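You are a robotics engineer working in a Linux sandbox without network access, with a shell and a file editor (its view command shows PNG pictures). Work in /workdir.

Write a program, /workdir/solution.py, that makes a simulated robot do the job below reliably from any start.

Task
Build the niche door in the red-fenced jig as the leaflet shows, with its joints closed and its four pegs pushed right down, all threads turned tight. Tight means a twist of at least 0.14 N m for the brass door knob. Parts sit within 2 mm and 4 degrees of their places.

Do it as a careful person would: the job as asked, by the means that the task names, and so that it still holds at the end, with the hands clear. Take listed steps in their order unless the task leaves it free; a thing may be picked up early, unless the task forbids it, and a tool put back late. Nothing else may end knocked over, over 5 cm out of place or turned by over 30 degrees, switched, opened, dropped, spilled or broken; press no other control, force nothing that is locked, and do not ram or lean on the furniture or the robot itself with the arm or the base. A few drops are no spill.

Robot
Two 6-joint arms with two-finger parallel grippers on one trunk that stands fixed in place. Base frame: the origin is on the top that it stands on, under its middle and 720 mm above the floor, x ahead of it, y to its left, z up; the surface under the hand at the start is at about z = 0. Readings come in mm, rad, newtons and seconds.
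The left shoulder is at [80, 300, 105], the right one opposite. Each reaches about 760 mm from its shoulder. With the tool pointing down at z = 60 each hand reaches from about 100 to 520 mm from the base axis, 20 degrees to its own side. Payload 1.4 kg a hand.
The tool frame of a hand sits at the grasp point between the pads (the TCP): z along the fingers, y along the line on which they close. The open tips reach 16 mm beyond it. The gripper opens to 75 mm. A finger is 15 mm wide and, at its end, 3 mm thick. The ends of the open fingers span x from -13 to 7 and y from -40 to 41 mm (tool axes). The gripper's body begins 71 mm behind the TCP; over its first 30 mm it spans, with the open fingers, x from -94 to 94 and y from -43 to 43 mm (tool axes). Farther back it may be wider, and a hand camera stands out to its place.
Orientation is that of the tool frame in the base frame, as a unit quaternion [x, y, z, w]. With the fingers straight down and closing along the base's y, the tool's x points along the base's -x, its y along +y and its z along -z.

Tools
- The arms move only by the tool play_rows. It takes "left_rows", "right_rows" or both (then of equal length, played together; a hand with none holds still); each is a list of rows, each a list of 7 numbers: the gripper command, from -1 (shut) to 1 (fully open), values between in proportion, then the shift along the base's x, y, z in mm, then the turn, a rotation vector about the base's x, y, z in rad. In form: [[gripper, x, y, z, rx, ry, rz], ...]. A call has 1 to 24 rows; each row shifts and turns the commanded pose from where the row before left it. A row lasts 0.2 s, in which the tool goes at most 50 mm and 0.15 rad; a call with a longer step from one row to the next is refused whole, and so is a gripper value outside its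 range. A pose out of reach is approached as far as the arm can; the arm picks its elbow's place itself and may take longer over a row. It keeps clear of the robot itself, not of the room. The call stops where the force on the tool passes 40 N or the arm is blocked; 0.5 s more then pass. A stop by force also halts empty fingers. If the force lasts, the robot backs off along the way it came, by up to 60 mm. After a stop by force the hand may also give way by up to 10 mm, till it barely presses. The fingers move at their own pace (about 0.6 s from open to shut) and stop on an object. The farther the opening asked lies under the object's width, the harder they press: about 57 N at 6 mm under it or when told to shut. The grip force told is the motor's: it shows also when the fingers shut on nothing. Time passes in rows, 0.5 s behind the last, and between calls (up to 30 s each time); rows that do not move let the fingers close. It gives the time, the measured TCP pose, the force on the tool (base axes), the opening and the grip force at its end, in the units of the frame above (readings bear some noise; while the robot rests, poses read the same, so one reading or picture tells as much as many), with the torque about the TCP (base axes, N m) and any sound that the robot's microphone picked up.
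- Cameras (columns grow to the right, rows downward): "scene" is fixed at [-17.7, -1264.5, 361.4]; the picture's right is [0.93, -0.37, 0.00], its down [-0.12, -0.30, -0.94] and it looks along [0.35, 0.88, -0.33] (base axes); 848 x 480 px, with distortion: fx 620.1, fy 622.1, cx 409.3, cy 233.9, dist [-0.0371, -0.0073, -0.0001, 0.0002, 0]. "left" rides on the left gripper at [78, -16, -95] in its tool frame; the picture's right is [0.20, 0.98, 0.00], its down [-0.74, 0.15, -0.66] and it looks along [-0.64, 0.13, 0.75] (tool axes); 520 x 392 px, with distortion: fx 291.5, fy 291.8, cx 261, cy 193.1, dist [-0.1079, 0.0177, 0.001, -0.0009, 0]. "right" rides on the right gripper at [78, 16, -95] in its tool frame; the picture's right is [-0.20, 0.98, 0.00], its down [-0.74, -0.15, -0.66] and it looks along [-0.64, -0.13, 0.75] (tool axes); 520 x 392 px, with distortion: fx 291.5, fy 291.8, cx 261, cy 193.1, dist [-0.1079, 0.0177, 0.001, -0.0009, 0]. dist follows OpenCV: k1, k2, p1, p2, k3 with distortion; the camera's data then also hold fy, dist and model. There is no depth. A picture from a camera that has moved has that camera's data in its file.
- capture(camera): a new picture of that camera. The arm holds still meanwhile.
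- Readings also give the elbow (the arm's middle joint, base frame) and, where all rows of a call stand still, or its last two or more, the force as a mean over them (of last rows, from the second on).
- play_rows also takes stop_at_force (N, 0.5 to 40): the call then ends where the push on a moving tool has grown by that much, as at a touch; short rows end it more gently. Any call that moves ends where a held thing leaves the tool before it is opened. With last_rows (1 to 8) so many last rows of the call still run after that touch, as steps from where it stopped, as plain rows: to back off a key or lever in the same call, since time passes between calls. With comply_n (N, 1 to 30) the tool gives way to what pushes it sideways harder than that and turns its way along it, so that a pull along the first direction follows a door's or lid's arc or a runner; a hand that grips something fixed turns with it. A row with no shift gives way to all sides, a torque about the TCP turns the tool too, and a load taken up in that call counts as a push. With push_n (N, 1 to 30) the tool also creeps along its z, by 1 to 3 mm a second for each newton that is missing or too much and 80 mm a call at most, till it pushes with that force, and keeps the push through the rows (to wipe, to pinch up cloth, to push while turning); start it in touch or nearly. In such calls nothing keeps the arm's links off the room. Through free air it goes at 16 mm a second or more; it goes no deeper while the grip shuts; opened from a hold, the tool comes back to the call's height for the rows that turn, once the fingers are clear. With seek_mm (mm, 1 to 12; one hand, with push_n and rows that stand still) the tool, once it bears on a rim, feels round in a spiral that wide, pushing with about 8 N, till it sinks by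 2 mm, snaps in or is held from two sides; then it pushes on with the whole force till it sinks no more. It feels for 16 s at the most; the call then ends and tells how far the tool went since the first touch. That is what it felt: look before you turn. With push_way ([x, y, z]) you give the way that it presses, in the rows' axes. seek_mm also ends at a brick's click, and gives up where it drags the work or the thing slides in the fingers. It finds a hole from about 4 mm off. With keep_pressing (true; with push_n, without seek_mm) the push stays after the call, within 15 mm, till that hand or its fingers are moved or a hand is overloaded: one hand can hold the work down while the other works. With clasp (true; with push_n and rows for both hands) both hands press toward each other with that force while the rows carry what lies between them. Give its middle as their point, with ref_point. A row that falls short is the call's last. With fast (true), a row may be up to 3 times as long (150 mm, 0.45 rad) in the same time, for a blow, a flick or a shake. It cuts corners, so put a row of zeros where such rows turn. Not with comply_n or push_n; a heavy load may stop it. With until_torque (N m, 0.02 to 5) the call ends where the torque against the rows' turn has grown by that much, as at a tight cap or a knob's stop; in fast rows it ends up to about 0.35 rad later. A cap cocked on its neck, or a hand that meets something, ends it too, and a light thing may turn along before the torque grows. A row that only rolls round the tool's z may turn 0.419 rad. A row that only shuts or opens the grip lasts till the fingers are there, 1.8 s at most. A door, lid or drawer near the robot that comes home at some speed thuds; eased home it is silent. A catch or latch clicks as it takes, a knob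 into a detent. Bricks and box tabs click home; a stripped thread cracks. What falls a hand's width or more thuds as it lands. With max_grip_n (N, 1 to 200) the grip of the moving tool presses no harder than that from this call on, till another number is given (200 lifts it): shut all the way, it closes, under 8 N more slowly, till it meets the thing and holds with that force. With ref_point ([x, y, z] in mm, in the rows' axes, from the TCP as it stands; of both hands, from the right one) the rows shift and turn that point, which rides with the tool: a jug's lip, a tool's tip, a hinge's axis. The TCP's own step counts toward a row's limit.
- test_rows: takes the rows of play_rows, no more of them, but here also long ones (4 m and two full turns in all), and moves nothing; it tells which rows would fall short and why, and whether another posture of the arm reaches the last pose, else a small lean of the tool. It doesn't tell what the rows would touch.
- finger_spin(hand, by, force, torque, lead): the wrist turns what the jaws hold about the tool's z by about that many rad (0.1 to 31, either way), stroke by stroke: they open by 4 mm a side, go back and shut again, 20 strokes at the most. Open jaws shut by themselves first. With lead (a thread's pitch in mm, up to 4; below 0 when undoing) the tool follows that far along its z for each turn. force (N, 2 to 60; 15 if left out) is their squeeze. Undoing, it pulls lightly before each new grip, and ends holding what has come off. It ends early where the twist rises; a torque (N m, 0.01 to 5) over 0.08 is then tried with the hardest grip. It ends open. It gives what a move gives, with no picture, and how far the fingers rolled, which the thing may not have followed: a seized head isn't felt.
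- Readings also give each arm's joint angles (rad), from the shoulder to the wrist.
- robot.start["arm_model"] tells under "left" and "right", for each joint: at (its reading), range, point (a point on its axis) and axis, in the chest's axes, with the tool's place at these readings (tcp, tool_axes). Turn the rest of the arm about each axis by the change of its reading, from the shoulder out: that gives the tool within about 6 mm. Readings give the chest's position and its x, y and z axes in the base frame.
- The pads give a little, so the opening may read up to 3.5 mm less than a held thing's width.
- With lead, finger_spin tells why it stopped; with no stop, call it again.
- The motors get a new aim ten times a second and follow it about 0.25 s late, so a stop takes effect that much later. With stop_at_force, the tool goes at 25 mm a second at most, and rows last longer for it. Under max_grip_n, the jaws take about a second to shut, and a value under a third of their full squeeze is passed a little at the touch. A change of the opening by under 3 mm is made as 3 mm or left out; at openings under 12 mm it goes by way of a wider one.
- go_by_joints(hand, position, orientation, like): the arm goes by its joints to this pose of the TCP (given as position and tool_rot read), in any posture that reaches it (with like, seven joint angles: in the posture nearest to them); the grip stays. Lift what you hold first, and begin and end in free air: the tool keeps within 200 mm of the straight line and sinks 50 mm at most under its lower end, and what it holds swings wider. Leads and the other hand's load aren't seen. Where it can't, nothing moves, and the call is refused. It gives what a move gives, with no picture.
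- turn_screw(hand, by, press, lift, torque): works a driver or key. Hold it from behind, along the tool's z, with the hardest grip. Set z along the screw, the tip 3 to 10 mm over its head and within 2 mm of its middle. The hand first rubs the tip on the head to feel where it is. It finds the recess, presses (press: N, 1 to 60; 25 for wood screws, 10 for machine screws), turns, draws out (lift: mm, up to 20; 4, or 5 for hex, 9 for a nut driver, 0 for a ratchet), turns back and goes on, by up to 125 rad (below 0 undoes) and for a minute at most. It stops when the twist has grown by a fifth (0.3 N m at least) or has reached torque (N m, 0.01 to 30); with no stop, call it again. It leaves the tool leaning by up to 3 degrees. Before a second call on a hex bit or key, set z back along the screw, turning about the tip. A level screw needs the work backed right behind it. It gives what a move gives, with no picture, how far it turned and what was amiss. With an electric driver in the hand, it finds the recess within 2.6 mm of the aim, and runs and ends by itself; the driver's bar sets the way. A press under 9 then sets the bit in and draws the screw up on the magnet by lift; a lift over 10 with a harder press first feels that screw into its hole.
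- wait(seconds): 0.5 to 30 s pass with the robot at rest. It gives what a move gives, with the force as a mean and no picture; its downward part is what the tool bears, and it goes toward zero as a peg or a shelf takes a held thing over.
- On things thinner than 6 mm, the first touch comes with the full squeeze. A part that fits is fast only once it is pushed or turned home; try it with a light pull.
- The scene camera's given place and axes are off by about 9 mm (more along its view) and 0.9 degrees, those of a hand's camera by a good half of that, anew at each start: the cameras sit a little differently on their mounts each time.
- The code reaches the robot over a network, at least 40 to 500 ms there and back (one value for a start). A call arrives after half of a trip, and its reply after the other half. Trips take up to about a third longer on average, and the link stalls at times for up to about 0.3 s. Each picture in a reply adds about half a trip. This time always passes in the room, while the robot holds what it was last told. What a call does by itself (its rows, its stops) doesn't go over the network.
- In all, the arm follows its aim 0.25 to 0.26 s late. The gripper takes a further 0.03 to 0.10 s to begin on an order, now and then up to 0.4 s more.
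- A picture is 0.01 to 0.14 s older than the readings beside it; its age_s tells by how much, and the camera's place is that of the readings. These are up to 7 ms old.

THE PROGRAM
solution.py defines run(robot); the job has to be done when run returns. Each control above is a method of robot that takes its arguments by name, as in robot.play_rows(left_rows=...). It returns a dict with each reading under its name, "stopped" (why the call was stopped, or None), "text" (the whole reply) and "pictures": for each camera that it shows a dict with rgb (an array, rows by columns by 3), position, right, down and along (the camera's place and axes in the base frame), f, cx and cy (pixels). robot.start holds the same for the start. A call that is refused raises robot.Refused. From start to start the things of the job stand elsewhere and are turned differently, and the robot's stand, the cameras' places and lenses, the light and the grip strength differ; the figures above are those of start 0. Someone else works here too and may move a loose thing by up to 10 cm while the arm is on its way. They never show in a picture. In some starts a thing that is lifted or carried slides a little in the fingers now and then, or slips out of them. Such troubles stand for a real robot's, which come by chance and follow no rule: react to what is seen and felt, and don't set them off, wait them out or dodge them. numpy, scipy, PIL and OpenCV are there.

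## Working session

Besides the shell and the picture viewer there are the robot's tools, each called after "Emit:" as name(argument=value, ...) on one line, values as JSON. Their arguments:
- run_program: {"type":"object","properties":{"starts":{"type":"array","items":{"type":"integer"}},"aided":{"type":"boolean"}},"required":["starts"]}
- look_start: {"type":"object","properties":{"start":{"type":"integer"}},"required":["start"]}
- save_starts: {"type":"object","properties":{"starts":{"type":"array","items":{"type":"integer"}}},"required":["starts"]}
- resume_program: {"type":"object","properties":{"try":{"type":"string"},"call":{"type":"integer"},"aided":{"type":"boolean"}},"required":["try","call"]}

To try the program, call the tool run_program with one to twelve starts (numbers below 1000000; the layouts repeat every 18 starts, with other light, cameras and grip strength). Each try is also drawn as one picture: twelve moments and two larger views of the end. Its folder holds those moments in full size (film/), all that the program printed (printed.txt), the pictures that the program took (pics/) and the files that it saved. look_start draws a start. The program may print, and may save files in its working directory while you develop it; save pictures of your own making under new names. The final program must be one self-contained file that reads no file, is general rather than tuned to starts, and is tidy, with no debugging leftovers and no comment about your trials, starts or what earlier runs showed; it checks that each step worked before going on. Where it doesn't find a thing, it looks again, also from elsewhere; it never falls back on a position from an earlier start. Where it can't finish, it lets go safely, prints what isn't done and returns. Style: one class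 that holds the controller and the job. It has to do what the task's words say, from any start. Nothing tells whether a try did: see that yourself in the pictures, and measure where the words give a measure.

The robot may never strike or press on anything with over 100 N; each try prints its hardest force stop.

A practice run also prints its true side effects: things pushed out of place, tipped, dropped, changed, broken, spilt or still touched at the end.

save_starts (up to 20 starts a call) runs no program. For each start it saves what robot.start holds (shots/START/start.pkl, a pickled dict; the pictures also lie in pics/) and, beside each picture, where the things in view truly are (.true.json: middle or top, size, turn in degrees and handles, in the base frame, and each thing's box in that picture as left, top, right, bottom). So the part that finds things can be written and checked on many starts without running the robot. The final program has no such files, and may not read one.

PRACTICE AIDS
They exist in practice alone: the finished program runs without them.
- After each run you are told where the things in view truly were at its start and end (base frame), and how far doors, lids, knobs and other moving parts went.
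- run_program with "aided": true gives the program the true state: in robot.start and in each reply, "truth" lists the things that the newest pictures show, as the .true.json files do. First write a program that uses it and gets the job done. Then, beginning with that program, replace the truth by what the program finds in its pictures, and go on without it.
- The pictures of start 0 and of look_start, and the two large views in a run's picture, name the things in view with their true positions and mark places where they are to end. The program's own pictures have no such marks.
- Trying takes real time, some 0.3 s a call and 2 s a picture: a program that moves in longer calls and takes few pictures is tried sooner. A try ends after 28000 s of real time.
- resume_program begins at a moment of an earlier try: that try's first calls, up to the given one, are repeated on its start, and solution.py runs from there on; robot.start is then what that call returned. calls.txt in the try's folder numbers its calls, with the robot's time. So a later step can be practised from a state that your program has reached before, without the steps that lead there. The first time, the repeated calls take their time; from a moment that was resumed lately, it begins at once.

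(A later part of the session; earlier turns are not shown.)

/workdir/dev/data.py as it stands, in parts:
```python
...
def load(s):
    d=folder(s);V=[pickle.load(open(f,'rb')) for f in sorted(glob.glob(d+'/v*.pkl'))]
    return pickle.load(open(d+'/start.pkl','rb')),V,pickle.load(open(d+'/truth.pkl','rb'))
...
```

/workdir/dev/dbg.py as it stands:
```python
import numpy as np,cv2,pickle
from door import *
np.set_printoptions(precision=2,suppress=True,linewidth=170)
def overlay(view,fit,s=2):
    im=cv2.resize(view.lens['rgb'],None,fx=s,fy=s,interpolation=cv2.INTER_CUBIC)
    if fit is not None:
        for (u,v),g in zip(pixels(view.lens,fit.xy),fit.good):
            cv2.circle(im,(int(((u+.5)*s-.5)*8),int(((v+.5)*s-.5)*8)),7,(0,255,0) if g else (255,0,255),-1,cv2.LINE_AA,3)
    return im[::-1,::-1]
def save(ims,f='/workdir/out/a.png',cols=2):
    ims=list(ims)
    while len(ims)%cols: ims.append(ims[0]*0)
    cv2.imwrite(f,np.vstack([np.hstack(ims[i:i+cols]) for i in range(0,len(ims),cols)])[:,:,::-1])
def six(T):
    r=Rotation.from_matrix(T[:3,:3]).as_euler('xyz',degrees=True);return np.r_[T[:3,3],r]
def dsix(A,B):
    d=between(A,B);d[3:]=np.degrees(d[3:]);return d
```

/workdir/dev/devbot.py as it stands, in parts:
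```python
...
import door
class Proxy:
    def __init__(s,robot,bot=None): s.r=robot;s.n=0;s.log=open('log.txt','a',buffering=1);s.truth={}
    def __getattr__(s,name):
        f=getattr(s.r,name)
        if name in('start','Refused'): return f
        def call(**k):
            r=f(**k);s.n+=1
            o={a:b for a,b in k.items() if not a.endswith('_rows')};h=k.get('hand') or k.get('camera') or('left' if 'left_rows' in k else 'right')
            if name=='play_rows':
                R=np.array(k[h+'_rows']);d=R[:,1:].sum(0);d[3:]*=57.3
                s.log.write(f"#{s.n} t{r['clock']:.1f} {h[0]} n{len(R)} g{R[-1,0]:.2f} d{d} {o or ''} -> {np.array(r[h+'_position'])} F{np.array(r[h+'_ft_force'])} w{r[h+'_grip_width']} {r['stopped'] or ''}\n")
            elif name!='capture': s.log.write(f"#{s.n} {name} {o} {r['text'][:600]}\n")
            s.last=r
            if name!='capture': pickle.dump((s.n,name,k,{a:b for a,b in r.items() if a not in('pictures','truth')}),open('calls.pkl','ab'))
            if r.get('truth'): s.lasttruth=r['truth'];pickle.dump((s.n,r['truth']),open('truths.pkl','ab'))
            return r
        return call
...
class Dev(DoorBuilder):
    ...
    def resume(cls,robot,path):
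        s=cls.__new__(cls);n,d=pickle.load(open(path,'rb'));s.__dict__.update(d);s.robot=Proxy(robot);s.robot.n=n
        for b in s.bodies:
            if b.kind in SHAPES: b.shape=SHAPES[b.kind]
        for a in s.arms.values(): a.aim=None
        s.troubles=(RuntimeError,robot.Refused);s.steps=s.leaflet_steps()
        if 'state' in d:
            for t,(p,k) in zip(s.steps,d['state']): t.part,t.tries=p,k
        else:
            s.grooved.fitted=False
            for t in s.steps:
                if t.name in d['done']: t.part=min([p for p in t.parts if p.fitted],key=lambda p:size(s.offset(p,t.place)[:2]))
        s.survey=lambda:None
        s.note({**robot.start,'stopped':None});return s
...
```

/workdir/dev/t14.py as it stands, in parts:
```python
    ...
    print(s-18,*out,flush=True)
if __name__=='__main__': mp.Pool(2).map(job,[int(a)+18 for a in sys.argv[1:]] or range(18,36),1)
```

Emit:
run_program(starts=[1,2,12,17], aided=true)

```text
start 1: the program did not end by itself; ended at 27885 s after 8825 calls; force stops 1, the hardest at 42 N; side effects: door hinge stile was pushed out of place; picture: runs/027_start1/film.png
truly, at the start (base frame, mm): studded door stile middle [228.0, -526.0, 15.0], turned -88.0 degrees; door rail middle [238.0, -805.0, 10.0], turned 177.0 degrees; door rail middle [341.0, -691.0, 10.0], turned -25.0 degrees; beadboard slat middle [203.0, -74.0, 8.0], turned 89.0 degrees; beadboard slat middle [206.0, 8.0, 8.0], turned -83.0 degrees; beadboard slat middle [329.0, 160.0, 8.0], turned 6.0 degrees; walnut peg middle [502.0, 151.0, 18.0], turned -124.0 degrees; walnut peg middle [543.0, 18.0, 18.0], turned -115.0 degrees; walnut peg middle [495.0, -24.0, 18.0], turned -19.0 degrees; walnut peg middle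 [384.0, -14.0, 18.0], turned -79.0 degrees; brass door knob middle [457.0, -536.0, 14.0], turned 179.0 degrees; grooved door stile middle [340.0, -167.0, 22.0], turned -90.0 degrees; leaflet middle [617.0, -303.0, 133.0], turned -86.0 degrees
truly, at the end (base frame, mm): studded door stile middle [228.0, -526.0, 15.0], turned -88.0 degrees; door rail middle [440.0, -296.0, 42.0], turned 90.0 degrees; door rail middle [441.0, -278.0, 22.0], turned 94.0 degrees; beadboard slat middle [203.0, -74.0, 8.0], turned 89.0 degrees; beadboard slat middle [206.0, 8.0, 8.0], turned -83.0 degrees; beadboard slat middle [329.0, 160.0, 8.0], turned 6.0 degrees; walnut peg middle [502.0, 151.0, 18.0], turned -124.0 degrees; walnut peg middle [543.0, 18.0, 18.0], turned -115.0 degrees; walnut peg middle [495.0, -24.0, 18.0], turned -19.0 degrees; walnut peg middle [384.0, -14.0, 18.0], turned -79.0 degrees; brass door knob middle [457.0, -536.0, 14.0], turned 179.0 degrees; grooved door stile middle [338.0, -394.0, 32.0], turned 90.0 degrees; leaflet middle [617.0, -303.0, 133.0], turned -86.0 degrees
arch rail [ 439. -274.   12.]
found [ 439. -274.   12.    0.    0.   90.]
Trying again: no rail could be taken.
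search rail [ 439. -274.   12.]
found [ 439. -274.   12.    0.    0.   90.]
search rail [ 439. -274.   12.]
found [ 439. -274.   12.    0.    0.   90.]
search rail [ 439. -274.   12.]
found [ 439. -274.   12.    0.    0.   90.]
search rail [ 439. -274.   12.]
found [ 439. -274.   12.    0.    0.   90.]
search rail [ 439. -274.   12.]
found [ 439. -274.   12.    0.    0.   90.]
search rail [ 439. -274.   12.]
found [ 439. -274.   12.    0.    0.   90.]
search rail [ 439. -274.   12.]
found [ 439. -274.   12.    0.    0.   90.]
search rail [ 439. -274.   12.]
found [ 439. -274.   12.    0.    0.   90.]
search rail [ 439. -274.   12.]
found [ 439. -274.   12.    0.    0.   90.]
search rail [ 439. -274.   12.]
found [ 439. -274.   12.    0.    0.   90.]
search rail [ 439. -274.   12.]
found [ 439. -274.   12.    0.    0.   90.]
search rail [ 439. -274.   12.]
found [ 439. -274.   12.    0.    0.   90.]
Trying again: no rail could be taken.
search rail [ 439. -274.   12.]
found [ 439. -274.   12.    0.    0.   90.]
search rail [ 439. -274.   12.]
found [ 439. -274.   12.    0.    0.   90.]
search rail [ 439. -274.   12.]
found [ 439. -274.   12.    0.    0.   90.]
search rail [ 439. -274.   12.]
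found [ 439. -274.   12.    0.    0.   90.]
search rail [ 439. -274.   12.]
found [ 439. -274.   12.    0.    0.   90.]
search rail [ 439. -274.   12.]
found [ 439. -274.   12.    0.    0.   90.]
search rail [ 439. -274.   12.]
found [ 439. -274.   12.    0.    0.   90.]
search rail [ 439. -274.   12.]
found [ 439. -274.   12.    0.    0.   90.]
search rail [ 439. -274.   12.]
found [ 439. -274.   12.    0.    0.   90.]
search rail [ 439. -274.   12.]
found [ 439. -274.   12.    0.    0.   90.]
search rail [ 439. -274.   12.]
found [ 439. -274.   12.    0.    0.   90.]
search rail [ 439. -274.   12.]
found [ 439. -274.   12.    0.    0.   90.]
Trying again: no rail could be taken.
search rail [ 439. -274.   12.]
found [ 439. -274.   12.    0.    0.   90.]
search rail [ 439. -274.   12.]
found [ 439. -274.   12.    0.    0.   90.]
search rail [ 439. -274.   12.]
found [ 439. -274.   12.    0.    0.   90.]
search rail [ 439. -274.   12.]
found [ 439. -274.   12.    0.    0.   90.]
search rail [ 439. -274.   12.]
found [ 439. -274.   12.    0.    0.   90.]
search rail [ 439. -274.   12.]
found [ 439. -274.   12.    0.    0.   90.]
search rail [ 439. -274.   12.]

start 2: the program ran to its end; ended at 1742 s after 873 calls; force stops 0; side effects: none; picture: runs/027_start2/film.png
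truly, at the start (base frame, mm): studded door stile middle [240.0, -141.0, 15.0], turned -86.0 degrees; door rail middle [344.0, -229.0, 10.0], turned 6.0 degrees; door rail middle [343.0, -370.0, 10.0], turned 30.0 degrees; beadboard slat middle [311.0, 326.0, 8.0], turned -82.0 degrees; beadboard slat middle [191.0, 435.0, 8.0], turned -105.0 degrees; beadboard slat middle [241.0, 635.0, 8.0], turned 47.0 degrees; walnut peg middle [489.0, 517.0, 18.0], turned -22.0 degrees; walnut peg middle [470.0, 443.0, 18.0], turned 76.0 degrees; walnut peg middle [579.0, 314.0, 18.0], turned 32.0 degrees; walnut peg middle [515.0, 317.0, 18.0], turned 107.0 degrees; brass door knob middle [516.0, -228.0, 14.0], turned -48.0 degrees; grooved door stile middle [340.0, 233.0, 22.0], turned -90.0 degrees; leaflet middle [621.0, 66.0, 133.0], turned -102.0 degrees
truly, at the end (base frame, mm): studded door stile middle [340.0, 38.0, 27.0], turned -90.0 degrees; door rail middle [237.0, 136.0, 22.0], turned -90.0 degrees; door rail middle [442.0, 136.0, 22.0], turned 90.0 degrees; beadboard slat middle [339.0, 88.0, 20.0], turned -90.0 degrees; beadboard slat middle [339.0, 188.0, 20.0], turned -90.0 degrees; beadboard slat middle [339.0, 138.0, 20.0], turned -90.0 degrees; walnut peg middle [443.0, 45.0, 32.0], turned -45.0 degrees; walnut peg middle [442.0, 226.0, 32.0], turned -165.0 degrees; walnut peg middle [236.0, 45.0, 32.0], turned 23.0 degrees; walnut peg middle [235.0, 227.0, 32.0], turned -26.0 degrees; brass door knob middle [340.0, 38.0, 45.0], turned 149.0 degrees; grooved door stile middle [339.0, 233.0, 22.0], turned -90.0 degrees
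search slat [236. 644.   0.]
found [230. 638.   0.   0.  -0. 138.]
search slat [306. 330.  -1.]
found [ 306.  329.   -0.    0.    0. -171.]
search slat [306. 329.  -0.]
found [ 306.  329.   -0.    0.    0. -171.]
search slat [306. 329.  -0.]
found [305. 332.  -0.  -0.   0.  10.]
search rail [439. 143.  12.]
found [439. 143.  12.  -0.  -0.  91.]
search rail [439. 144.  12.]
found [439. 144.  12.  -0.  -0.  91.]
tight [0.43 0.   0.18 0.4  0.43 0.68] idle 0.05 strokes 9
The door is built.

start 12: the program did not end by itself; ended at 29018 s after 9612 calls; force stops 0; side effects: none; picture: runs/027_start12/film.png
truly, at the start (base frame, mm): studded door stile middle [355.0, -90.0, 15.0], turned 89.0 degrees; door rail middle [215.0, -264.0, 10.0], turned -41.0 degrees; door rail middle [546.0, -277.0, 10.0], turned 89.0 degrees; beadboard slat middle [217.0, 336.0, 8.0], turned -103.0 degrees; beadboard slat middle [318.0, 431.0, 8.0], turned -90.0 degrees; beadboard slat middle [210.0, 520.0, 8.0], turned 80.0 degrees; walnut peg middle [406.0, 540.0, 18.0], turned -155.0 degrees; walnut peg middle [469.0, 431.0, 18.0], turned 139.0 degrees; walnut peg middle [475.0, 360.0, 18.0], turned -141.0 degrees; walnut peg middle [414.0, 350.0, 18.0], turned -102.0 degrees; brass door knob middle [391.0, -321.0, 14.0], turned 81.0 degrees; grooved door stile middle [340.0, 233.0, 22.0], turned -90.0 degrees; leaflet middle [608.0, 181.0, 133.0], turned -92.0 degrees
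truly, at the end (base frame, mm): studded door stile middle [355.0, -90.0, 15.0], turned 89.0 degrees; door rail middle [447.0, 180.0, 29.0], turned 97.0 degrees; door rail middle [246.0, 149.0, 25.0], turned -82.0 degrees; beadboard slat middle [217.0, 336.0, 8.0], turned -103.0 degrees; beadboard slat middle [303.0, 102.0, 20.0], turned -1.0 degrees; beadboard slat middle [210.0, 520.0, 8.0], turned 80.0 degrees; walnut peg middle [406.0, 540.0, 18.0], turned -155.0 degrees; walnut peg middle [469.0, 431.0, 18.0], turned 139.0 degrees; walnut peg middle [475.0, 360.0, 18.0], turned -141.0 degrees; walnut peg middle [414.0, 350.0, 18.0], turned -102.0 degrees; brass door knob middle [391.0, -321.0, 14.0], turned 81.0 degrees; grooved door stile middle [334.0, 262.0, 29.0], turned -82.0 degrees; leaflet middle [608.0, 181.0, 133.0], turned -92.0 degrees
.  -0.  -0.  96.]
search rail [463. 154.  12.]
found [463. 154.  12.  -0.  -0.  96.]
search rail [463. 154.  12.]
found [463. 154.  12.  -0.  -0.  96.]
search rail [463. 154.  12.]
found [463. 154.  12.  -0.  -0.  96.]
search rail [463. 154.  12.]
found [463. 154.  12.  -0.  -0.  96.]
search rail [463. 154.  12.]
found [463. 154.  12.  -0.  -0.  96.]
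search rail [463. 154.  12.]
found [463. 154.  12.  -0.  -0.  96.]
search rail [463. 154.  12.]
found [463. 154.  12.  -0.  -0.  96.]
search rail [463. 154.  12.]
found [463. 154.  12.  -0.  -0.  96.]
Trying again: no rail could be taken.
search rail [463. 154.  12.]
found [463. 154.  12.  -0.  -0.  96.]
search rail [463. 154.  12.]
found [463. 154.  12.  -0.  -0.  96.]
search rail [463. 154.  12.]
found [463. 154.  12.  -0.  -0.  96.]
search rail [463. 154.  12.]
found [463. 154.  12.  -0.  -0.  96.]
search rail [463. 154.  12.]
found [463. 154.  12.  -0.  -0.  96.]
search rail [463. 154.  12.]
found [463. 154.  12.  -0.  -0.  96.]
search rail [463. 154.  12.]
found [463. 154.  12.  -0.  -0.  96.]
search rail [463. 154.  12.]
found [463. 154.  12.  -0.  -0.  96.]
search rail [463. 154.  12.]
found [463. 154.  12.  -0.  -0.  96.]
search rail [463. 154.  12.]
found [463. 154.  12.  -0.  -0.  96.]
search rail [463. 154.  12.]
found [463. 154.  12.  -0.  -0.  96.]
search rail [463. 154.  12.]
found [463. 154.  12.  -0.  -0.  96.]
Trying again: no rail could be taken.
search rail [463. 154.  12.]
found [463. 154.  12.  -0.  -0.  96.]
search rail [463. 154.  12.]
found [463. 154.  12.  -0.  -0.  96.]
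search rail [463. 154.  12.]
found [463. 154.  12.  -0.  -0.  96.]
search rail [463. 154.  12.]
found [463. 154.  12.  -0.  -0.  96.]
search rail [463. 154.  12.]
found [463. 154.  12.  -0.  -0.  96.]
search rail [463. 154.  12.]
found [463. 154.  12.  -0.  -0.  96.]
search rail [463. 154.  12.]
found [463. 154.  12.  -0.  -0.  96.]
search rail [463. 154.  12.]
found [463. 154.  12.  -0.  -0.  96.]
search rail [463. 154.  12.]
found [463. 154.  12.  -0.  -0.  96.]
search rail [463. 154.  12.]
found [463. 154.  12.  -0.  -0.  96.]
search rail [463. 154.  12.]
found [463. 154.  12.  -0.  -0.  96.]
search rail [463. 154.  12.]
found [463. 154.  12.  -0.  -0.  96.]
Trying again: no rail could be taken.
search grooved stile [348. 239.  12.]
found [ 348.  239.   12.   -0.    0. -178.]
search rail [466. 153.  12.]
found [466. 153.  12.  -0.  -0.  96.]
rail [11.4  6.9  0.1  0.   0.   3.1]
search grooved stile [348. 239.  12.]

start 17: the program ran to its end; ended at 757 s after 369 calls; force stops 0; side effects: none; picture: runs/027_start17/film.png
truly, at the start (base frame, mm): studded door stile middle [337.0, -498.0, 15.0], turned -96.0 degrees; door rail middle [267.0, -588.0, 10.0], turned -3.0 degrees; door rail middle [375.0, -773.0, 10.0], turned -80.0 degrees; beadboard slat middle [199.0, -74.0, 8.0], turned -76.0 degrees; beadboard slat middle [261.0, 37.0, 8.0], turned 90.0 degrees; beadboard slat middle [273.0, 160.0, 8.0], turned 122.0 degrees; walnut peg middle [484.0, 88.0, 5.0], turned -87.0 degrees; walnut peg middle [378.0, -5.0, 18.0], turned 108.0 degrees; walnut peg middle [358.0, -56.0, 18.0], turned 17.0 degrees; walnut peg middle [313.0, -68.0, 18.0], turned 69.0 degrees; brass door knob middle [507.0, -429.0, 14.0], turned 47.0 degrees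; grooved door stile middle [340.0, -167.0, 22.0], turned -90.0 degrees; leaflet middle [650.0, -234.0, 133.0], turned -90.0 degrees
truly, at the end (base frame, mm): studded door stile middle [337.0, -498.0, 15.0], turned -96.0 degrees; door rail middle [443.0, -265.0, 23.0], turned 91.0 degrees; door rail middle [236.0, -264.0, 22.0], turned -90.0 degrees; beadboard slat middle [339.0, -212.0, 21.0], turned -90.0 degrees; beadboard slat middle [340.0, -343.0, 22.0], turned -74.0 degrees; beadboard slat middle [273.0, 160.0, 8.0], turned 122.0 degrees; walnut peg middle [484.0, 88.0, 5.0], turned -87.0 degrees; brass door knob middle [507.0, -429.0, 14.0], turned 47.0 degrees; grooved door stile middle [339.0, -167.0, 22.0], turned -90.0 degrees
hold rail True [-0.5  0.   5.  -0.  -0.8  0.3]
slat [  2.2 -82.8   0.   -0.   -0.   15.6]
slat [  2.5 -82.5   0.   -0.   -0.   15.9]
slat [  2.6 -82.5   0.   -0.   -0.   16.2]
slat [  2.7 -82.5  -0.   -0.   -0.   16.2]
slat [  2.3 -82.3   0.   -0.   -0.   16.2]
slat [  2.7 -82.4  -0.   -0.   -0.   16.2]
slat [  2.7 -82.2  -0.   -0.   -0.   16.4]
slat [  2.7 -82.5  -0.   -0.   -0.   16.4]
Giving up: the step 'slat 2' keeps failing.
Not done: slat 2, slat 3, studded stile, peg 1, peg 2, peg 3, peg 4, knob, door against the back fence.
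```

```bash
cd /workdir; du -sh runs/027*; df -h /workdir | tail -1; for s in 1 12 17 2; do echo == $s; grep "checkpoint\|left at\|pushed to\|Trying\|^hold\|apart" runs/027_start$s/log.txt | head -24 | cut -c1-170; done
```

```text
4.0G	runs/027_start1
4.3G	runs/027_start12
114M	runs/027_start17
198M	runs/027_start2
/dev/vda        252G   13G   69G  16% /
== 1
checkpoint rail1 call 48
hold rail True [-0.4  0.  -1.2  0.  -0.  -0.1]
left at [-0.2  3.  -0.5  0.2 -0.  -0.2]
checkpoint rail2 call 85
hold rail True [ 0.2  0.3  3.1  0.   0.1 -0.2]
left at [-0.4 11.1 -0.5  0.2 -0.  -0.2]
checkpoint rail2_1 call 298
hold rail True [ 0.1 -0.  -0.8 -0.   0.1  0.2]
left at [ 1.9  4.  -0.6  0.2 -0.  -0. ]
apart rail 1 [ 12.2 -31.2 -12.6   0.2  -0.1   1.6]
checkpoint rail1_1 call 360
hold rail True [-0.3  0.  -0.7  0.   0.2  0.2]
Trying again: the right arm was stopped: stopped in row 4 (right hand): the force on the tool passed its limit at 42 N (the readings are from after the stop); the command
checkpoint rail1_2 call 378
hold rail True [  8.2   0.   -4.9  -0.  -13.6   0.1]
hold rail True [-0.6  0.  -0.   0.   0.3  0.1]
left at [  4.2 -35.6  -0.6   0.2  -0.   -0.8]
checkpoint rail1_3 call 954
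pushed to [ -2.7 -22.8  -0.1   0.    0.   -1.4]
checkpoint rail1_4 call 1498
Trying again: no rail could be taken.
checkpoint rail1_5 call 3463
Trying again: no rail could be taken.
checkpoint rail1_6 call 5599
== 12
checkpoint rail1 call 75
hold rail True [ 0.7 -0.2 -0.2 -0.  -0.3 -0. ]
hold rail True [-4.3  0.7  6.6  0.1 -2.4 -0.3]
left at [-0.2  1.4  0.7 -0.2 -0.1 -0.1]
checkpoint rail2 call 167
hold rail True [ 1.5 -0.1 -3.8  0.1 -0.1  0.2]
left at [ 0.4  1.2  0.5 -0.2 -0.1  0.1]
checkpoint slat1 call 207
hold slat True [-1.6  0.7 -1.2  0.2 -0.9 -0.1]
left at [  -0.2 -136.9    1.    -0.3   -0.     5.9]
pushed to [-36.  -68.9 -11.4  -0.1  -0.2 -92.6]
apart rail 2 [-1.3 10.4  0.5 -0.2 -0.1 -1.1]
checkpoint rail2_1 call 297
hold rail True [ 0.8  0.1 -0.4 -0.   1.6  0.1]
left at [ 2.8 -0.3  0.5 -0.3 -0.1 -4.8]
checkpoint rail2_2 call 529
checkpoint rail2_3 call 702
checkpoint rail2_4 call 879
apart rail 1 [12.1 -4.1  1.2 -0.4 -0.3 -2.2]
checkpoint rail1_1 call 1056
pushed to [-6.2 -4.9 -0.1  0.   0.  -3.3]
checkpoint rail1_2 call 1585
pushed to [ 0.   0.1 -0.   0.  -0.   0.1]
checkpoint rail2_5 call 2117
== 17
checkpoint rail1 call 48
hold rail True [-0.5  0.   5.  -0.  -0.8  0.3]
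left at [ 0.1  1.3 -0.3  0.1 -0.  -0. ]
checkpoint rail2 call 80
hold rail True [-0.6  0.   0.3  0.  -0.3 -0. ]
hold rail True [0.  0.1 0.2 0.  2.4 1.3]
left at [-0.2  0.6 -0.3  0.1 -0.  -0. ]
checkpoint slat1 call 135
hold slat True [-1.2  0.2 -0.6  0.3 -0.5  0. ]
left at [  1.  -20.8  -0.2   0.   -0.   -0.2]
pushed to [ 0.4  0.5  0.1 -0.   0.   0. ]
checkpoint slat2 call 191
hold slat True [ 1.4  0.2 -1.2  0.3  0.3  0.1]
left at [  0.9 -82.3  -0.3   0.1  -0.   14.9]
pushed to [  0.5 -81.    0.   -0.   -0.   15. ]
checkpoint slat2_1 call 251
pushed to [  1.1 -80.7   0.   -0.   -0.   15.6]
checkpoint slat2_2 call 267
pushed to [  1.1 -80.7   0.   -0.   -0.   15.8]
checkpoint slat2_3 call 283
pushed to [  1.7 -80.5  -0.   -0.   -0.   15.8]
checkpoint slat2_4 call 300
pushed to [  1.  -80.5   0.   -0.   -0.   15.7]
checkpoint slat2_5 call 316
== 2
checkpoint rail1 call 47
hold rail True [ 0.6 -0.2 -1.4  0.   0.1 -0.2]
left at [ 0.9  1.7 -0.1 -0.1  0.   0.6]
checkpoint rail2 call 83
hold rail True [-0.3 -0.3  0.   0.  -0.1  0.1]
hold rail True [-1.8  0.3 -1.1  0.   0.2 -0.2]
left at [-1.8  0.7  0.  -0.1  0.  -0.1]
checkpoint slat1 call 138
hold slat True [ 1.1  0.3 -0.9  0.3  0.1 -0.1]
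left at [ -0.3 -20.3   0.   -0.1   0.    0.2]
pushed to [ 0.2 -0.6  0.   0.   0.  -0.7]
checkpoint slat2 call 232
hold slat True [ 0.7  0.2  0.5  0.2 -0.2 -0.1]
left at [ -0.7 -23.8   0.2  -0.1   0.    0.2]
pushed to [ 0.8  0.8  0.  -0.  -0.   0. ]
checkpoint slat3 call 298
hold slat True [ 1.4  0.1 -0.5  0.3  0.3 -0.2]
left at [ -0.2 -21.4   0.5  -0.2  -0.    0.1]
pushed to [-0.   1.5  0.   0.   0.   0.1]
checkpoint studdedstile call 379
hold studded stile True [ 0.2 -0.1  0.2 -0.  -0.1  0.1]
left at [ -0.  -15.6   0.6  -0.2  -0.   -0.2]
pushed to [ 0.6  0.5 -0.  -0.   0.   0.1]
checkpoint peg1 call 459
```

View /workdir/runs/027_start1/film.png

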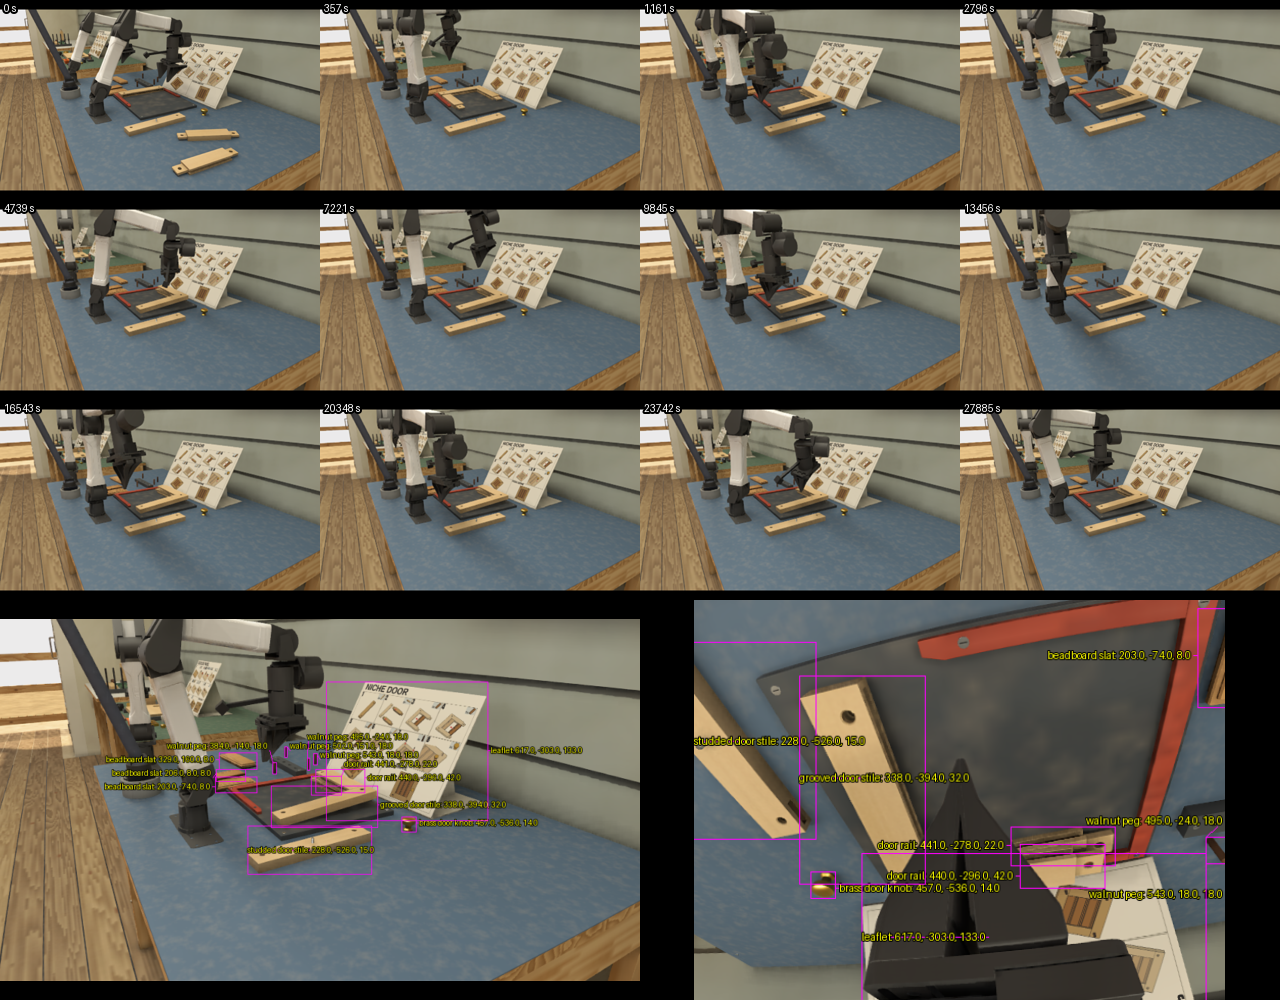

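```bash
cd /workdir; python - <<'E'
s=open('dev/devbot.py').read()
s=s.replace("            r=f(**k);s.n+=1\n","            if s.n-s.first>s.budget or time.time()-s.t0>1100: raise Budget('call budget')\n            r=f(**k);s.n+=1\n")
s=s.replace("class Proxy:\n","class Budget(Exception): pass\nclass Proxy:\n    first,budget=0,1150\n")
s=s.replace("s.truth={}\n","s.truth={};s.t0=time.time()\n")
s=s.replace("s.robot=Proxy(robot);s.robot.n=n\n","s.robot=Proxy(robot);s.robot.n=s.robot.first=n\n")
open('dev/devbot.py','w').write(s)
E
cat > dev/tr.py <<'E'
"""tr.py RUNDIR n0 n1 : truth of the parts near the jig, per call, relative to the jig's nominal place"""
import pickle,sys
def truths(d):
    f=open(f'/workdir/runs/{d}/truths.pkl','rb')
    while True:
        try: yield pickle.load(f)
        except EOFError: return
if __name__=='__main__':
    last=None
    for n,T in truths(sys.argv[1]):
        if n>int(sys.argv[3]): break
        if n>=int(sys.argv[2]):
            o=[(t['name'].split()[-1][:4],[round(v,1) for v in t['centre']],t['yaw'],t['tilt']) for t in T if any(k in t['name'] for k in sys.argv[4:] or ['grooved','rail','slat'])]
            o=' '.join(f"{a}{b}{c:.0f}{'t%.0f'%d if d else ''}" for a,b,c,d in o).replace('.0','').replace(', ',',')
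            if o!=last: print(n,o)
            last=o
E
python dev/tr.py 027_start1 48 135 grooved rail; awk '/checkpoint rail1 call/,/#125 /' runs/027_start1/log.txt | cut -c1-200
```

```text
48 rail[238,-805,10]177 rail[341,-691,10]-25
58 rail[238,-805,10]177 rail[341,-692,10]-25
59 rail[238,-805,10]177 rail[339,-689,22]-25t1
60 rail[238,-805,10]177 rail[450,-419,64]59t2 stil[340,-167,22]-90
61 rail[238,-805,10]177 rail[441,-314,44]90 stil[340,-167,22]-90
62 rail[238,-805,10]177 rail[440,-314,43]90 stil[340,-167,22]-90
63 rail[238,-805,10]177 rail[439,-309,31]90 stil[340,-167,22]-90
65 rail[238,-805,10]177 rail[440,-308,31]90 stil[340,-167,22]-90
66 rail[238,-805,10]177 rail[440,-308,33]90 stil[340,-167,22]-90
68 rail[238,-805,10]177 rail[440,-308,29]90 stil[340,-167,22]-90
69 rail[238,-805,10]177 rail[439,-308,26]90 stil[340,-167,22]-90
70 rail[238,-805,10]177 rail[438,-308,22]90 stil[340,-167,22]-90
72 rail[238,-805,10]177 rail[440,-293,22]90 stil[340,-167,22]-90
73 rail[238,-805,10]177 rail[443,-292,22]89 stil[341,-167,22]-90
74 rail[238,-805,10]177 rail[444,-280,22]90 stil[341,-167,22]-90
75 rail[238,-805,10]177 rail[444,-266,22]90 stil[341,-167,22]-90
76 rail[238,-805,10]177 rail[444,-264,22]90 stil[341,-167,22]-90
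77 rail[238,-805,10]177 rail[443,-265,22]90 stil[341,-167,22]-90
80 rail[238,-805,10]177 rail[444,-265,22]90 stil[341,-167,22]-90
86 rail[238,-805,10]177 rail[444,-265,22]90
95 rail[238,-804,10]177 rail[444,-265,22]90
96 rail[237,-803,26]177 rail[444,-265,22]90
97 rail[340,-441,62]-120t7 rail[444,-265,22]90 stil[341,-167,22]-90
98 rail[245,-308,42]-89t9 rail[444,-265,22]90 stil[341,-167,22]-90
99 rail[245,-308,42]-89t10 rail[444,-265,22]90 stil[341,-167,22]-90
100 rail[242,-308,35]-89t10 rail[444,-265,22]90 stil[341,-167,22]-90
102 rail[242,-308,28]-90t10 rail[444,-265,22]90 stil[341,-167,22]-90
103 rail[241,-309,25]-90t10 rail[444,-265,22]90 stil[341,-167,22]-90
104 rail[241,-308,25]-90t10 rail[444,-265,22]90 stil[341,-167,22]-90
105 rail[242,-296,24]-90t7 rail[444,-265,22]90 stil[341,-167,22]-90
109 rail[237,-297,24]-90t7 rail[444,-265,22]90 stil[341,-167,22]-90
110 rail[237,-296,24]-90t6 rail[444,-265,22]90 stil[341,-167,22]-90
111 rail[237,-296,24]-90t5 rail[444,-265,22]90 stil[341,-167,22]-90
112 rail[237,-296,23]-90t1 rail[444,-265,22]90 stil[341,-167,22]-90
115 rail[237,-285,24]-90t1 rail[443,-265,22]90 stil[340,-167,22]-90
116 rail[236,-278,23]-90t1 rail[443,-265,22]91 stil[339,-167,22]-90
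117 rail[236,-278,24]-90t1 rail[443,-265,22]91 stil[339,-167,22]-90
118 rail[237,-278,22]-90 rail[443,-265,22]91 stil[339,-167,22]-90
120 rail[236,-278,22]-90t1 rail[443,-265,22]91 stil[339,-167,22]-90
121 rail[236,-278,22]-90 rail[443,-265,22]91 stil[339,-167,22]-90
checkpoint rail1 call 48
plan rail [ 341.71 -688.57  -25.52] right cost 2.1 goal 0 rest None take [ -3.08   0.    25.74   0.   -20.     0.  ] 0.0 s
#49 t122.0 r n16 g0.73 d[ 325.27 -115.13 -136.3    -1.99    0.18   75.58]  -> [ 334.9 -694.9   67. ] F[-0.9  0.1  0.3] w64.8 
#50 look r dtool [-0.38 -0.6  -0.3  -0.03 -0.01  0.06] [('rail', 127, 1.0), ('rail', 97, 0.94)]
#51 t123.5 r n2 g0.73 d[ 2.13  4.29 -6.51  0.12 -0.08  0.53]  -> [ 337.9 -689.9   55.8] F[ 0.5 -1.3  0.8] w64.8 
#52 t124.5 r n1 g0.73 d[-0.7  -0.57  3.51 -0.16 -0.28  0.02]  -> [ 338.7 -689.4   59.9] F[ 1.8 -3.1  0.8] w64.8 
#53 t125.5 r n1 g0.73 d[-1.31 -0.97  0.43 -0.12  0.14 -0.27]  -> [ 337.  -690.6   62.3] F[-0.2  0.3 -0.7] w64.8 
#54 t126.8 r n3 g0.73 d[ -0.2   -0.73 -27.87   0.09  -0.2   -0.17]  -> [ 335.8 -691.1   35.8] F[ 1.  -1.2 -0.8] w64.8 
#55 look r dtool [-0.37 -0.36  0.03 -0.01 -0.05  0.05] [('rail', 139, 0.99), ('rail', 89, 0.96)]
#56 t128.1 r n1 g0.73 d[ 1.46 -0.09 -5.41  0.42  0.26 -0.19]  -> [ 337.3 -690.8   31.5] F[ 0.2  0.9 -0.8] w64.8 
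#57 t129.0 r n1 g0.73 d[-0.07 -0.33 -0.83 -0.13  0.04  0.15]  -> [ 337.  -691.9   31.1] F[ 0.6 -1.   0.1] w64.8 
#58 t130.7 r n1 g-1.00 d[0. 0. 0. 0. 0. 0.] {'max_grip_n': 200} -> [ 337.7 -691.6   30.1] F[ 0.9 -0.5  1.5] w44.2 
#59 t131.8 r n2 g-1.00 d[ 0.13  0.46 20.03 -0.   -0.   -0.  ]  -> [ 335.6 -688.9   43.4] F[-0.5 -0.1 -1.6] w44.2 
#60 t137.3 r n24 g-1.00 d[111.99 273.54  36.23   2.8    3.01  85.11]  -> [ 450.3 -419.5   81.2] F[ 3.3 -1.1 -1.2] w44.2 
#61 t139.8 r n9 g-1.00 d[ -8.22 104.39 -25.73   2.79  -1.03  30.4 ]  -> [ 442.1 -314.5   60.1] F[ 0.1 -0.3 -0.1] w44.2 
#62 look r dtool [-1.7  -1.11 -0.87  0.    0.15 -0.2 ] [('jig', 127, 0.98), ('groo', 232, 0.91), ('leaf', 25, 1.0), ('rail', 61, 0.95), ('slat', 71, 0.86), ('slat', 101, 0.96), ('peg', 34, 0.8), ('peg
hold rail True [-0.4  0.  -1.2  0.  -0.  -0.1]
#63 t142.1 r n2 g-1.00 d[ -1.04   4.51 -10.68  -0.54  -0.04   0.13]  -> [ 440.2 -309.4   47.5] F[ 0.2 -0.3 -1. ] w44.2 
#64 t143.1 r n1 g-1.00 d[ 0.5  -0.58  1.34 -0.27 -0.13 -0.  ]  -> [ 440.2 -309.8   47.5] F[ 0.4  0.  -0.6] w44.2 
#65 t144.0 r n1 g-1.00 d[ 0.49 -0.29  1.33 -0.16 -0.12 -0.06]  -> [ 440.5 -309.8   47.1] F[-0.4  0.2 -1.8] w44.2 
#66 t144.9 r n1 g-1.00 d[ 0.26 -0.31  1.61  0.16  0.04  0.08]  -> [ 440.4 -310.2   49.8] F[-0.1 -0.6 -0.7] w44.2 
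#67 look r dtool [ 0.9  -0.1   0.72 -0.05 -0.24  0.07] [('jig', 169, 0.98), ('groo', 229, 0.93), ('leaf', 23, 0.96), ('rail', 98, 0.94), ('slat', 64, 0.97), ('slat', 87, 0.99), ('peg', 34, 0.88), ('pe
#68 t146.8 r n2 g-1.00 d[-0.44  0.03 -8.4   0.08  0.23 -0.05]  -> [ 441.3 -308.7   44.8] F[ 0.8  0.  -0.2] w44.2 
#69 t147.7 r n1 g-1.00 d[-1.01 -1.15 -2.53  0.11  0.25 -0.15]  -> [ 439.5 -309.9   42. ] F[-0.7  0.3 -1.1] w44.2 
#70 t148.8 r n2 g-1.00 d[-1.7  -0.85 -8.3   0.01  0.77 -0.09]  -> [ 439.3 -310.7   37.4] F[-1.2  0.2  0.1] w44.2 
  lean [ -3.5 -43.    0. ] [ 0  0 -2] 0.0 [ -4.1 -43.4  -1.    0.    0.2   0.1]
#71 t149.7 r n1 g-1.00 d[0. 0. 0. 0. 0. 0.] {'max_grip_n': 8.0} -> [ 439.2 -310.8   37.4] F[-0.2  0.1 -0.3] w44.9 
#72 t151.2 r n4 g-1.00 d[ 0.81 22.38  0.3   1.39  0.01  0.35]  -> [ 441.6 -292.7   37.6] F[ 0.3 -2.4  2.5] w44.9 
  lean [ -2.5 -27.5   0. ] [ 0.   1.5 -2. ] 0.0 [ -1.9 -25.3  -0.8   0.2   0.2   0.2]
#73 t153.1 r n5 g-1.00 d[23.9  -5.36  3.87 -1.43 -5.08 -1.74]  -> [ 444.7 -293.3   37.4] F[ 0.1 -0.7  1.8] w44.9 
  lean [  0.  -25.3   0. ] [ 3.  0. -2.] -2.0 [  1.1 -25.8  -1.    0.   -0.5  -0.8]
#74 t154.6 r n4 g-1.00 d[-11.04  18.24  -1.51   2.8    2.53   1.57]  -> [ 444.8 -279.9   37.2] F[-1.  -0.4  0.7] w44.9 
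  lean [  0.  -21.3   0. ] [ 1.5  3.  -2. ] -1.0 [  1.2 -12.4  -1.2   1.8  -0.3   0.1]
#75 t155.9 r n3 g-1.00 d[-3.07 14.38 -1.06 -1.4   0.7   0.47]  -> [ 444.8 -265.5   36.6] F[-2.7 -0.7 -0.5] w44.9 
  lean [0. 0. 0.] [ 1.   1.5 -2. ] 0.0 [ 1.1  1.9 -1.8  0.5 -0.1  0.4]
#76 t157.2 r n3 g-1.00 d[ 6.75 16.39  3.05  3.33 -1.77  1.28]  -> [ 445.3 -262.6   36.8] F[-3.3 -4.9  0.2] w44.9 
  lean [0 0 0] [ 2.  5. -2.] 0.0 [ 1.6  4.8 -1.6  0.9 -0.1  0.6]
#77 t158.8 r n4 g-1.00 d[ -9.83 -17.89   0.09  -4.52   2.62  -1.92]  -> [ 444.4 -264.3   37.1] F[-0.3  1.   0. ] w44.9 
  lean [ 1.6  4.8 -0. ] [0 0 0] 0.0 [ 0.7  3.2 -1.3  0.1  0.1 -0.1]
#78 t159.9 r n1 g0.52 d[0. 0. 0. 0. 0. 0.]  -> [ 444.5 -264.3   37. ] F[-0.4 -0.3  0.7] w56.8 
#79 t160.8 r n1 g0.52 d[-1.64 -1.69  3.02 -0.    0.   -0.  ]  -> [ 444.7 -265.3   39.2] F[0.5 0.3 0.2] w56.8 
  lean [0.  3.2 3. ] [0 0 0] 0.0 [ 1.   2.2  0.8  0.1 -0.1 -0.1]
#80 t162.3 r n4 g0.52 d[21.   -0.01  2.89  0.05 -3.36  0.41]  -> [ 451.7 -264.2   42.2] F[-2.9  0.6 -0.5] w57.0 
  lean [7.  3.2 3. ] [2. 0. 0.] 0.0 [ 8.1  3.3  3.7  0.1 -0.3  0.1]
#81 t163.8 r n4 g0.52 d[-20.01  -0.02  -2.89  -0.06   3.36  -0.41]  -> [ 445.  -265.9   40.6] F[-2.5  0.2 -0.4] w56.8 
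  lean [1.  3.2 3. ] [0 0 0] 0.0 [ 1.3  1.6  2.1  0.1 -0.2 -0.3]
#82 t165.6 r n5 g0.52 d[-0.38 -0.03 42.14 -0.   -0.01 -0.  ]  -> [ 444.2 -265.3   80.1] F[-0.1  0.4 -0.8] w56.8 
#83 look r dtool [-0.13 -1.11  0.05 -0.01 -0.1  -0.06] [('jig', 172, 0.87), ('groo', 268, 0.97), ('leaf', 26, 1.0), ('rail', 86, 1.0), ('slat', 82, 0.82), ('slat', 151, 0.79), ('peg', 34, 0.74), ('peg
left at [-0.2  3.  -0.5  0.2 -0.  -0.2]
#84 t175.4 r n21 g-0.97 d[-207.08   -2.24   85.43    1.54  -15.99  -88.82]  -> [ 239.8 -266.7  169.6] F[-0.1 -0.2  1. ] w0.0 
#85 look r dtool [ 0.79  0.13  0.77  0.02 -0.03  0.02] [('jig', 269, 0.99), ('groo', 268, 0.79), ('stud', 114, 0.97), ('knob', 44, 1.0), ('leaf', 80, 0.99), ('rail', 294, 0.89), ('peg', 47, 0.87), ('p
rail [ 0.3  0.6 -0.5  0.2 -0.  -0.1]
checkpoint rail2 call 85
plan rail [ 237.93 -802.5   176.78] right cost 4.8 goal 0 rest None take [   3.08   -2.91   25.48  -10.63  -19.68 -176.38] 0.0 s
#86 t181.9 r n24 g0.73 d[  56.65 -471.38  -84.23   -9.67   10.77   -3.46]  -> [ 294.2 -736.9   85.4] F[-1.6  3.1 -0.8] w65.1 
#87 t183.4 r n4 g0.73 d[-64.44 -64.56 -17.18  -0.86   0.07  -0.53]  -> [ 228.7 -803.1   70.5] F[ 0.9 -4.3  0.8] w65.1 
#88 look r dtool [-0.05  0.02 -1.09  0.08 -0.01  0.01] [('rail', 103, 0.96)]
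#89 t184.7 r n1 g0.73 d[ 5.27  0.23 -5.59  0.06 -0.43  0.15]  -> [ 233.2 -802.5   61.7] F[-0.9  1.8 -1.2] w65.1 
#90 t185.7 r n1 g0.73 d[ 0.57 -0.27  2.33 -0.21 -0.07  0.05]  -> [ 233.9 -803.    62.6] F[ 0.2 -2.   0.7] w65.1 
#91 t186.6 r n1 g0.73 d[ 0.05  0.1   1.64 -0.11  0.03  0.05]  -> [ 233.9 -802.6   63.6] F[-0.6  0.8 -0.3] w65.1 
#92 t187.9 r n3 g0.73 d[ -0.2   -1.27 -24.79  -0.36   0.02  -0.08]  -> [ 235.1 -804.9   39.3] F[ 1.2 -4.2  0.8] w65.1 
#93 look r dtool [-0.36 -0.62 -0.87 -0.04  0.07 -0.08] [('rail', 119, 0.95)]
#94 t189.3 r n1 g0.73 d[-0.17  2.26 -3.81  0.4   0.17  0.13]  -> [ 234.9 -802.9   35.1] F[ 0.9 -4.   0.9] w65.1 
#95 t190.9 r n1 g-1.00 d[0. 0. 0. 0. 0. 0.] {'max_grip_n': 200} -> [ 234.2 -802.    34.9] F[ 0.7 -0.4  0.2] w45.1 
#96 t192.1 r n2 g-1.00 d[ 0.23  0.68 19.99 -0.   -0.   -0.  ]  -> [ 232.2 -800.7   51.7] F[-1.3  4.1 -1.8] w45.1 
#97 t197.7 r n24 g-1.00 d[104.4  358.58  24.45   7.14   5.02  62.19]  -> [ 338.6 -443.9   79.7] F[-0.3  0.6 -1. ] w45.1 
#98 t200.1 r n8 g-1.00 d[-93.43 131.9  -21.42   3.25   2.68  30.86]  -> [ 245.9 -311.2   60.3] F[ 0.4 -0.8 -0.3] w45.1 
#99 look r dtool [ 0.15 -0.58  0.02  0.03  0.08 -0.09] [('jig', 38, 0.97), ('groo', 176, 0.82), ('leaf', 16, 1.0), ('rail', 161, 0.78), ('rail', 81, 0.62), ('slat', 59, 0.83), ('slat', 165, 0.84), ('s
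hold rail True [ 0.2  0.3  3.1  0.   0.1 -0.2]
#100 t202.5 r n1 g-1.00 d[-2.72  0.27 -7.34 -0.13  0.44 -0.32]  -> [ 243.7 -310.5   52.8] F[ 1.4 -0.5 -0.4] w45.1 
#101 look r dtool [-0.1  -0.22  0.3   0.04 -0.02  0.  ] [('jig', 33, 1.0), ('groo', 204, 0.79), ('leaf', 15, 1.0), ('rail', 151, 0.79), ('rail', 98, 0.7), ('slat', 99, 0.84), ('slat', 148, 0.74), ('sl
#102 t203.9 r n1 g-1.00 d[-0.08 -0.33 -7.24 -0.16  0.14 -0.33]  -> [ 243.5 -310.9   45.8] F[ 0.7  0.1 -0.3] w45.1 
#103 t204.8 r n1 g-1.00 d[-1.55 -0.37 -5.27 -0.27  0.53  0.16]  -> [ 242.7 -311.6   43.2] F[-0.2 -1.1  3.2] w45.1 
  lean [  3.5 -43.    0. ] [ 0  0 -2] 0.0 [  2.6 -43.6   0.6  -0.3   0.2  -0. ]
#104 t206.3 r n1 g-1.00 d[0. 0. 0. 0. 0. 0.] {'max_grip_n': 8.0} -> [ 242.7 -311.6   43.2] F[ 0.1 -0.2  3.5] w45.7 
#105 t207.9 r n4 g-1.00 d[-1.43 20.15  0.31  1.39  0.06  0.12]  -> [ 243.2 -298.6   41.4] F[ 0.8 -3.1  1.2] w45.6 
  lean [  2.5 -27.6   0. ] [ 0.   1.5 -2. ] 0.0 [  3.  -30.6  -1.3  -0.5  -0.   -0.2]
#106 t208.8 r n1 g-1.00 d[ 0.02  0.48  0.06  0.01 -0.   -0.  ]  -> [ 243.1 -298.7   41.4] F[ 0.6 -2.9  1.6] w45.6 
  lean [  2.5 -27.    0. ] [ 0.   1.5 -2. ] 0.0 [  2.9 -30.7  -1.3  -0.5  -0.   -0.2]
#107 t209.9 r n2 g-1.00 d[-0.52  6.42  0.59  1.87  0.08  0.17]  -> [ 243.4 -297.9   41.7] F[ 0.6 -5.1  1. ] w45.6 
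  lean [  2.5 -27.    0. ] [ 0.   3.5 -2. ] 0.0 [  3.1 -29.9  -1.   -1.    0.1  -0.3]
#108 t211.1 r n2 g-1.00 d[-0.56  6.37  0.79  1.87  0.09  0.16]  -> [ 242.9 -297.7   41.6] F[-0.4 -4.3 -1. ] w45.6 
  lean [  2.5 -27.    0. ] [ 0.   5.5 -2. ] 0.0 [  2.6 -29.7  -1.1  -0.7   0.1  -0. ]
#109 t212.8 r n5 g-1.00 d[-22.49 -19.45  -3.21  -4.95   4.76   1.09]  -> [ 236.7 -299.8   41.8] F[ 2.4 -0.1  0.4] w45.4 
  lean [  0.  -29.7   0. ] [-3.  0. -2.] 2.0 [ -3.4 -31.7  -1.   -0.5   1.2   0.9]
#110 t214.1 r n3 g-1.00 d[10.05 12.91  1.33  2.67 -2.4  -0.59]  -> [ 237.4 -297.7   41.5] F[ 0.4 -5.   1.5] w45.2 
  lean [  0.  -25.7   0. ] [-1.5  3.  -2. ] 1.0 [ -2.8 -29.6  -1.3  -0.8   1.1   0.5]
#111 t215.2 r n2 g-1.00 d[ 4.19  6.93 -0.19 -1.52 -0.93 -0.93]  -> [ 238.1 -296.1   41.6] F[ 0.6 -6.2  0.7] w45.2 
  lean [  0.  -13.6   0. ] [-1.   1.5 -2. ] 0.0 [ -2.2 -27.9  -1.3  -4.3   0.9  -0.5]
#112 t216.3 r n2 g-1.00 d[ 0.13  7.87  0.78  1.87 -0.03  0.18]  -> [ 237.5 -289.5   41.1] F[ 0.3 -4.4  0.5] w45.1 
  lean [  0.  -11.9   0. ] [-1.   3.5 -2. ] 0.0 [ -2.8 -21.4  -1.8  -3.    0.8  -0. ]
#113 t217.5 r n2 g-1.00 d[ 0.45  6.45  0.08 -0.02 -0.09  0.04]  -> [ 237.5 -279.4   41.1] F[ 2.  -4.1  0.8] w45.1 
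  lean [ 0.  -5.4  0. ] [-1.   3.5 -2. ] 0.0 [ -2.9 -11.3  -1.8  -2.    0.9   0. ]
#114 t218.4 r n1 g-1.00 d[ 0.37  5.25  0.08 -0.01 -0.07  0.04]  -> [ 238.4 -273.5   40.9] F[-0.4 -3.4 -1.3] w45.1 
  lean [0. 0. 0.] [-1.   3.5 -2. ] 0.0 [-2.  -5.4 -2.  -1.6  0.8  0.1]
#115 t219.3 r n1 g-1.00 d[-0.   -0.02  0.01  0.    0.   -0.  ]  -> [ 238.1 -263.8   41.7] F[ 1.6 -0.3 -0.4] w44.9 
  lean [0. 0. 0.] [-1.   3.5 -2. ] 0.0 [-2.3  4.3 -1.2  1.4  0.9  0.3]
#116 t220.6 r n2 g-1.00 d[-6.74  4.38  0.02  1.33  1.62 -0.05]  -> [ 236.1 -257.8   41.1] F[ 2.7 -1.   1.5] w44.9 
  lean [0 0 0] [-2.  5. -2.] 0.0 [-4.3 10.3 -1.8  3.   1.1  0.5]
#117 t221.7 r n2 g-1.00 d[10.76 -4.23  1.77 -4.27 -3.69 -0.2 ]  -> [ 237.5 -257.1   41.8] F[ 0.2 -1.1 -0.9] w44.9 
  lean [-4.3 10.3 -0. ] [0 0 0] 0.0 [-3.  10.9 -1.1  0.5 -0.1  0.1]
#118 t223.0 r n1 g0.52 d[0. 0. 0. 0. 0. 0.]  -> [ 237.5 -256.9   41.9] F[ 0.4 -0.1 -0.6] w56.8 
#119 t223.9 r n1 g0.52 d[ 4.33  0.84  2.96  0.   -0.01 -0.  ]  -> [ 240.  -256.1   45.2] F[-1.2 -0.1 -0.4] w56.8 
  lean [ 0.  11.1  3. ] [0 0 0] 0.0 [-0.5 11.9  2.3  0.2 -0.1  0.1]
#120 t225.4 r n4 g0.52 d[-21.14  -1.08  -1.72  -0.22   3.34  -0.4 ]  -> [ 229.9 -257.2   46.6] F[ 2.1 -0.6 -0.4] w57.0 
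  lean [-7.  11.1  3. ] [-2.  0.  0.] 0.0 [-10.5  10.9   3.5  -0.2   0.9  -0.1]
#121 t227.0 r n4 g0.52 d[20.13  1.06  1.75  0.22 -3.34  0.4 ]  -> [ 237.9 -257.9   45.5] F[-2.8  0.5 -1.2] w56.8 
  lean [-1.  11.1  3. ] [0 0 0] 0.0 [-2.6 10.2  2.5 -0.1  0.  -0.3]
#122 t228.7 r n5 g0.52 d[-0.16 -0.15 42.19  0.   -0.   -0.  ]  -> [ 238.9 -256.2   87.6] F[ 0.7 -0.5  0.3] w56.8 
#123 look r dtool [ 0.15 -0.81  0.68  0.01  0.02 -0.06] [('jig', 93, 1.0), ('groo', 307, 0.94), ('leaf', 13, 0.92), ('rail', 77, 0.81), ('rail', 79, 0.94), ('slat', 87, 0.99), ('slat', 168, 0.85), ('s
left at [-0.4 11.1 -0.5  0.2 -0.  -0.2]
#124 t237.3 r n19 g-0.97 d[ -4.09 -11.6   76.98   2.22 -15.46 -88.96]  -> [ 234.8 -268.6  163.6] F[-0.1  0.1 -0.7] w0.0 
      weak [('rail', 73, 0.26)]
#125 look r dtool [ 0.8   0.22  0.25 -0.   -0.01  0.16] [('jig', 277, 0.99), ('groo', 286, 0.8), ('stud', 116, 0.97), ('knob', 44, 0.98), ('leaf', 77, 0.99), ('rail', 294, 0.94), ('peg', 34, 0.97), ('
```

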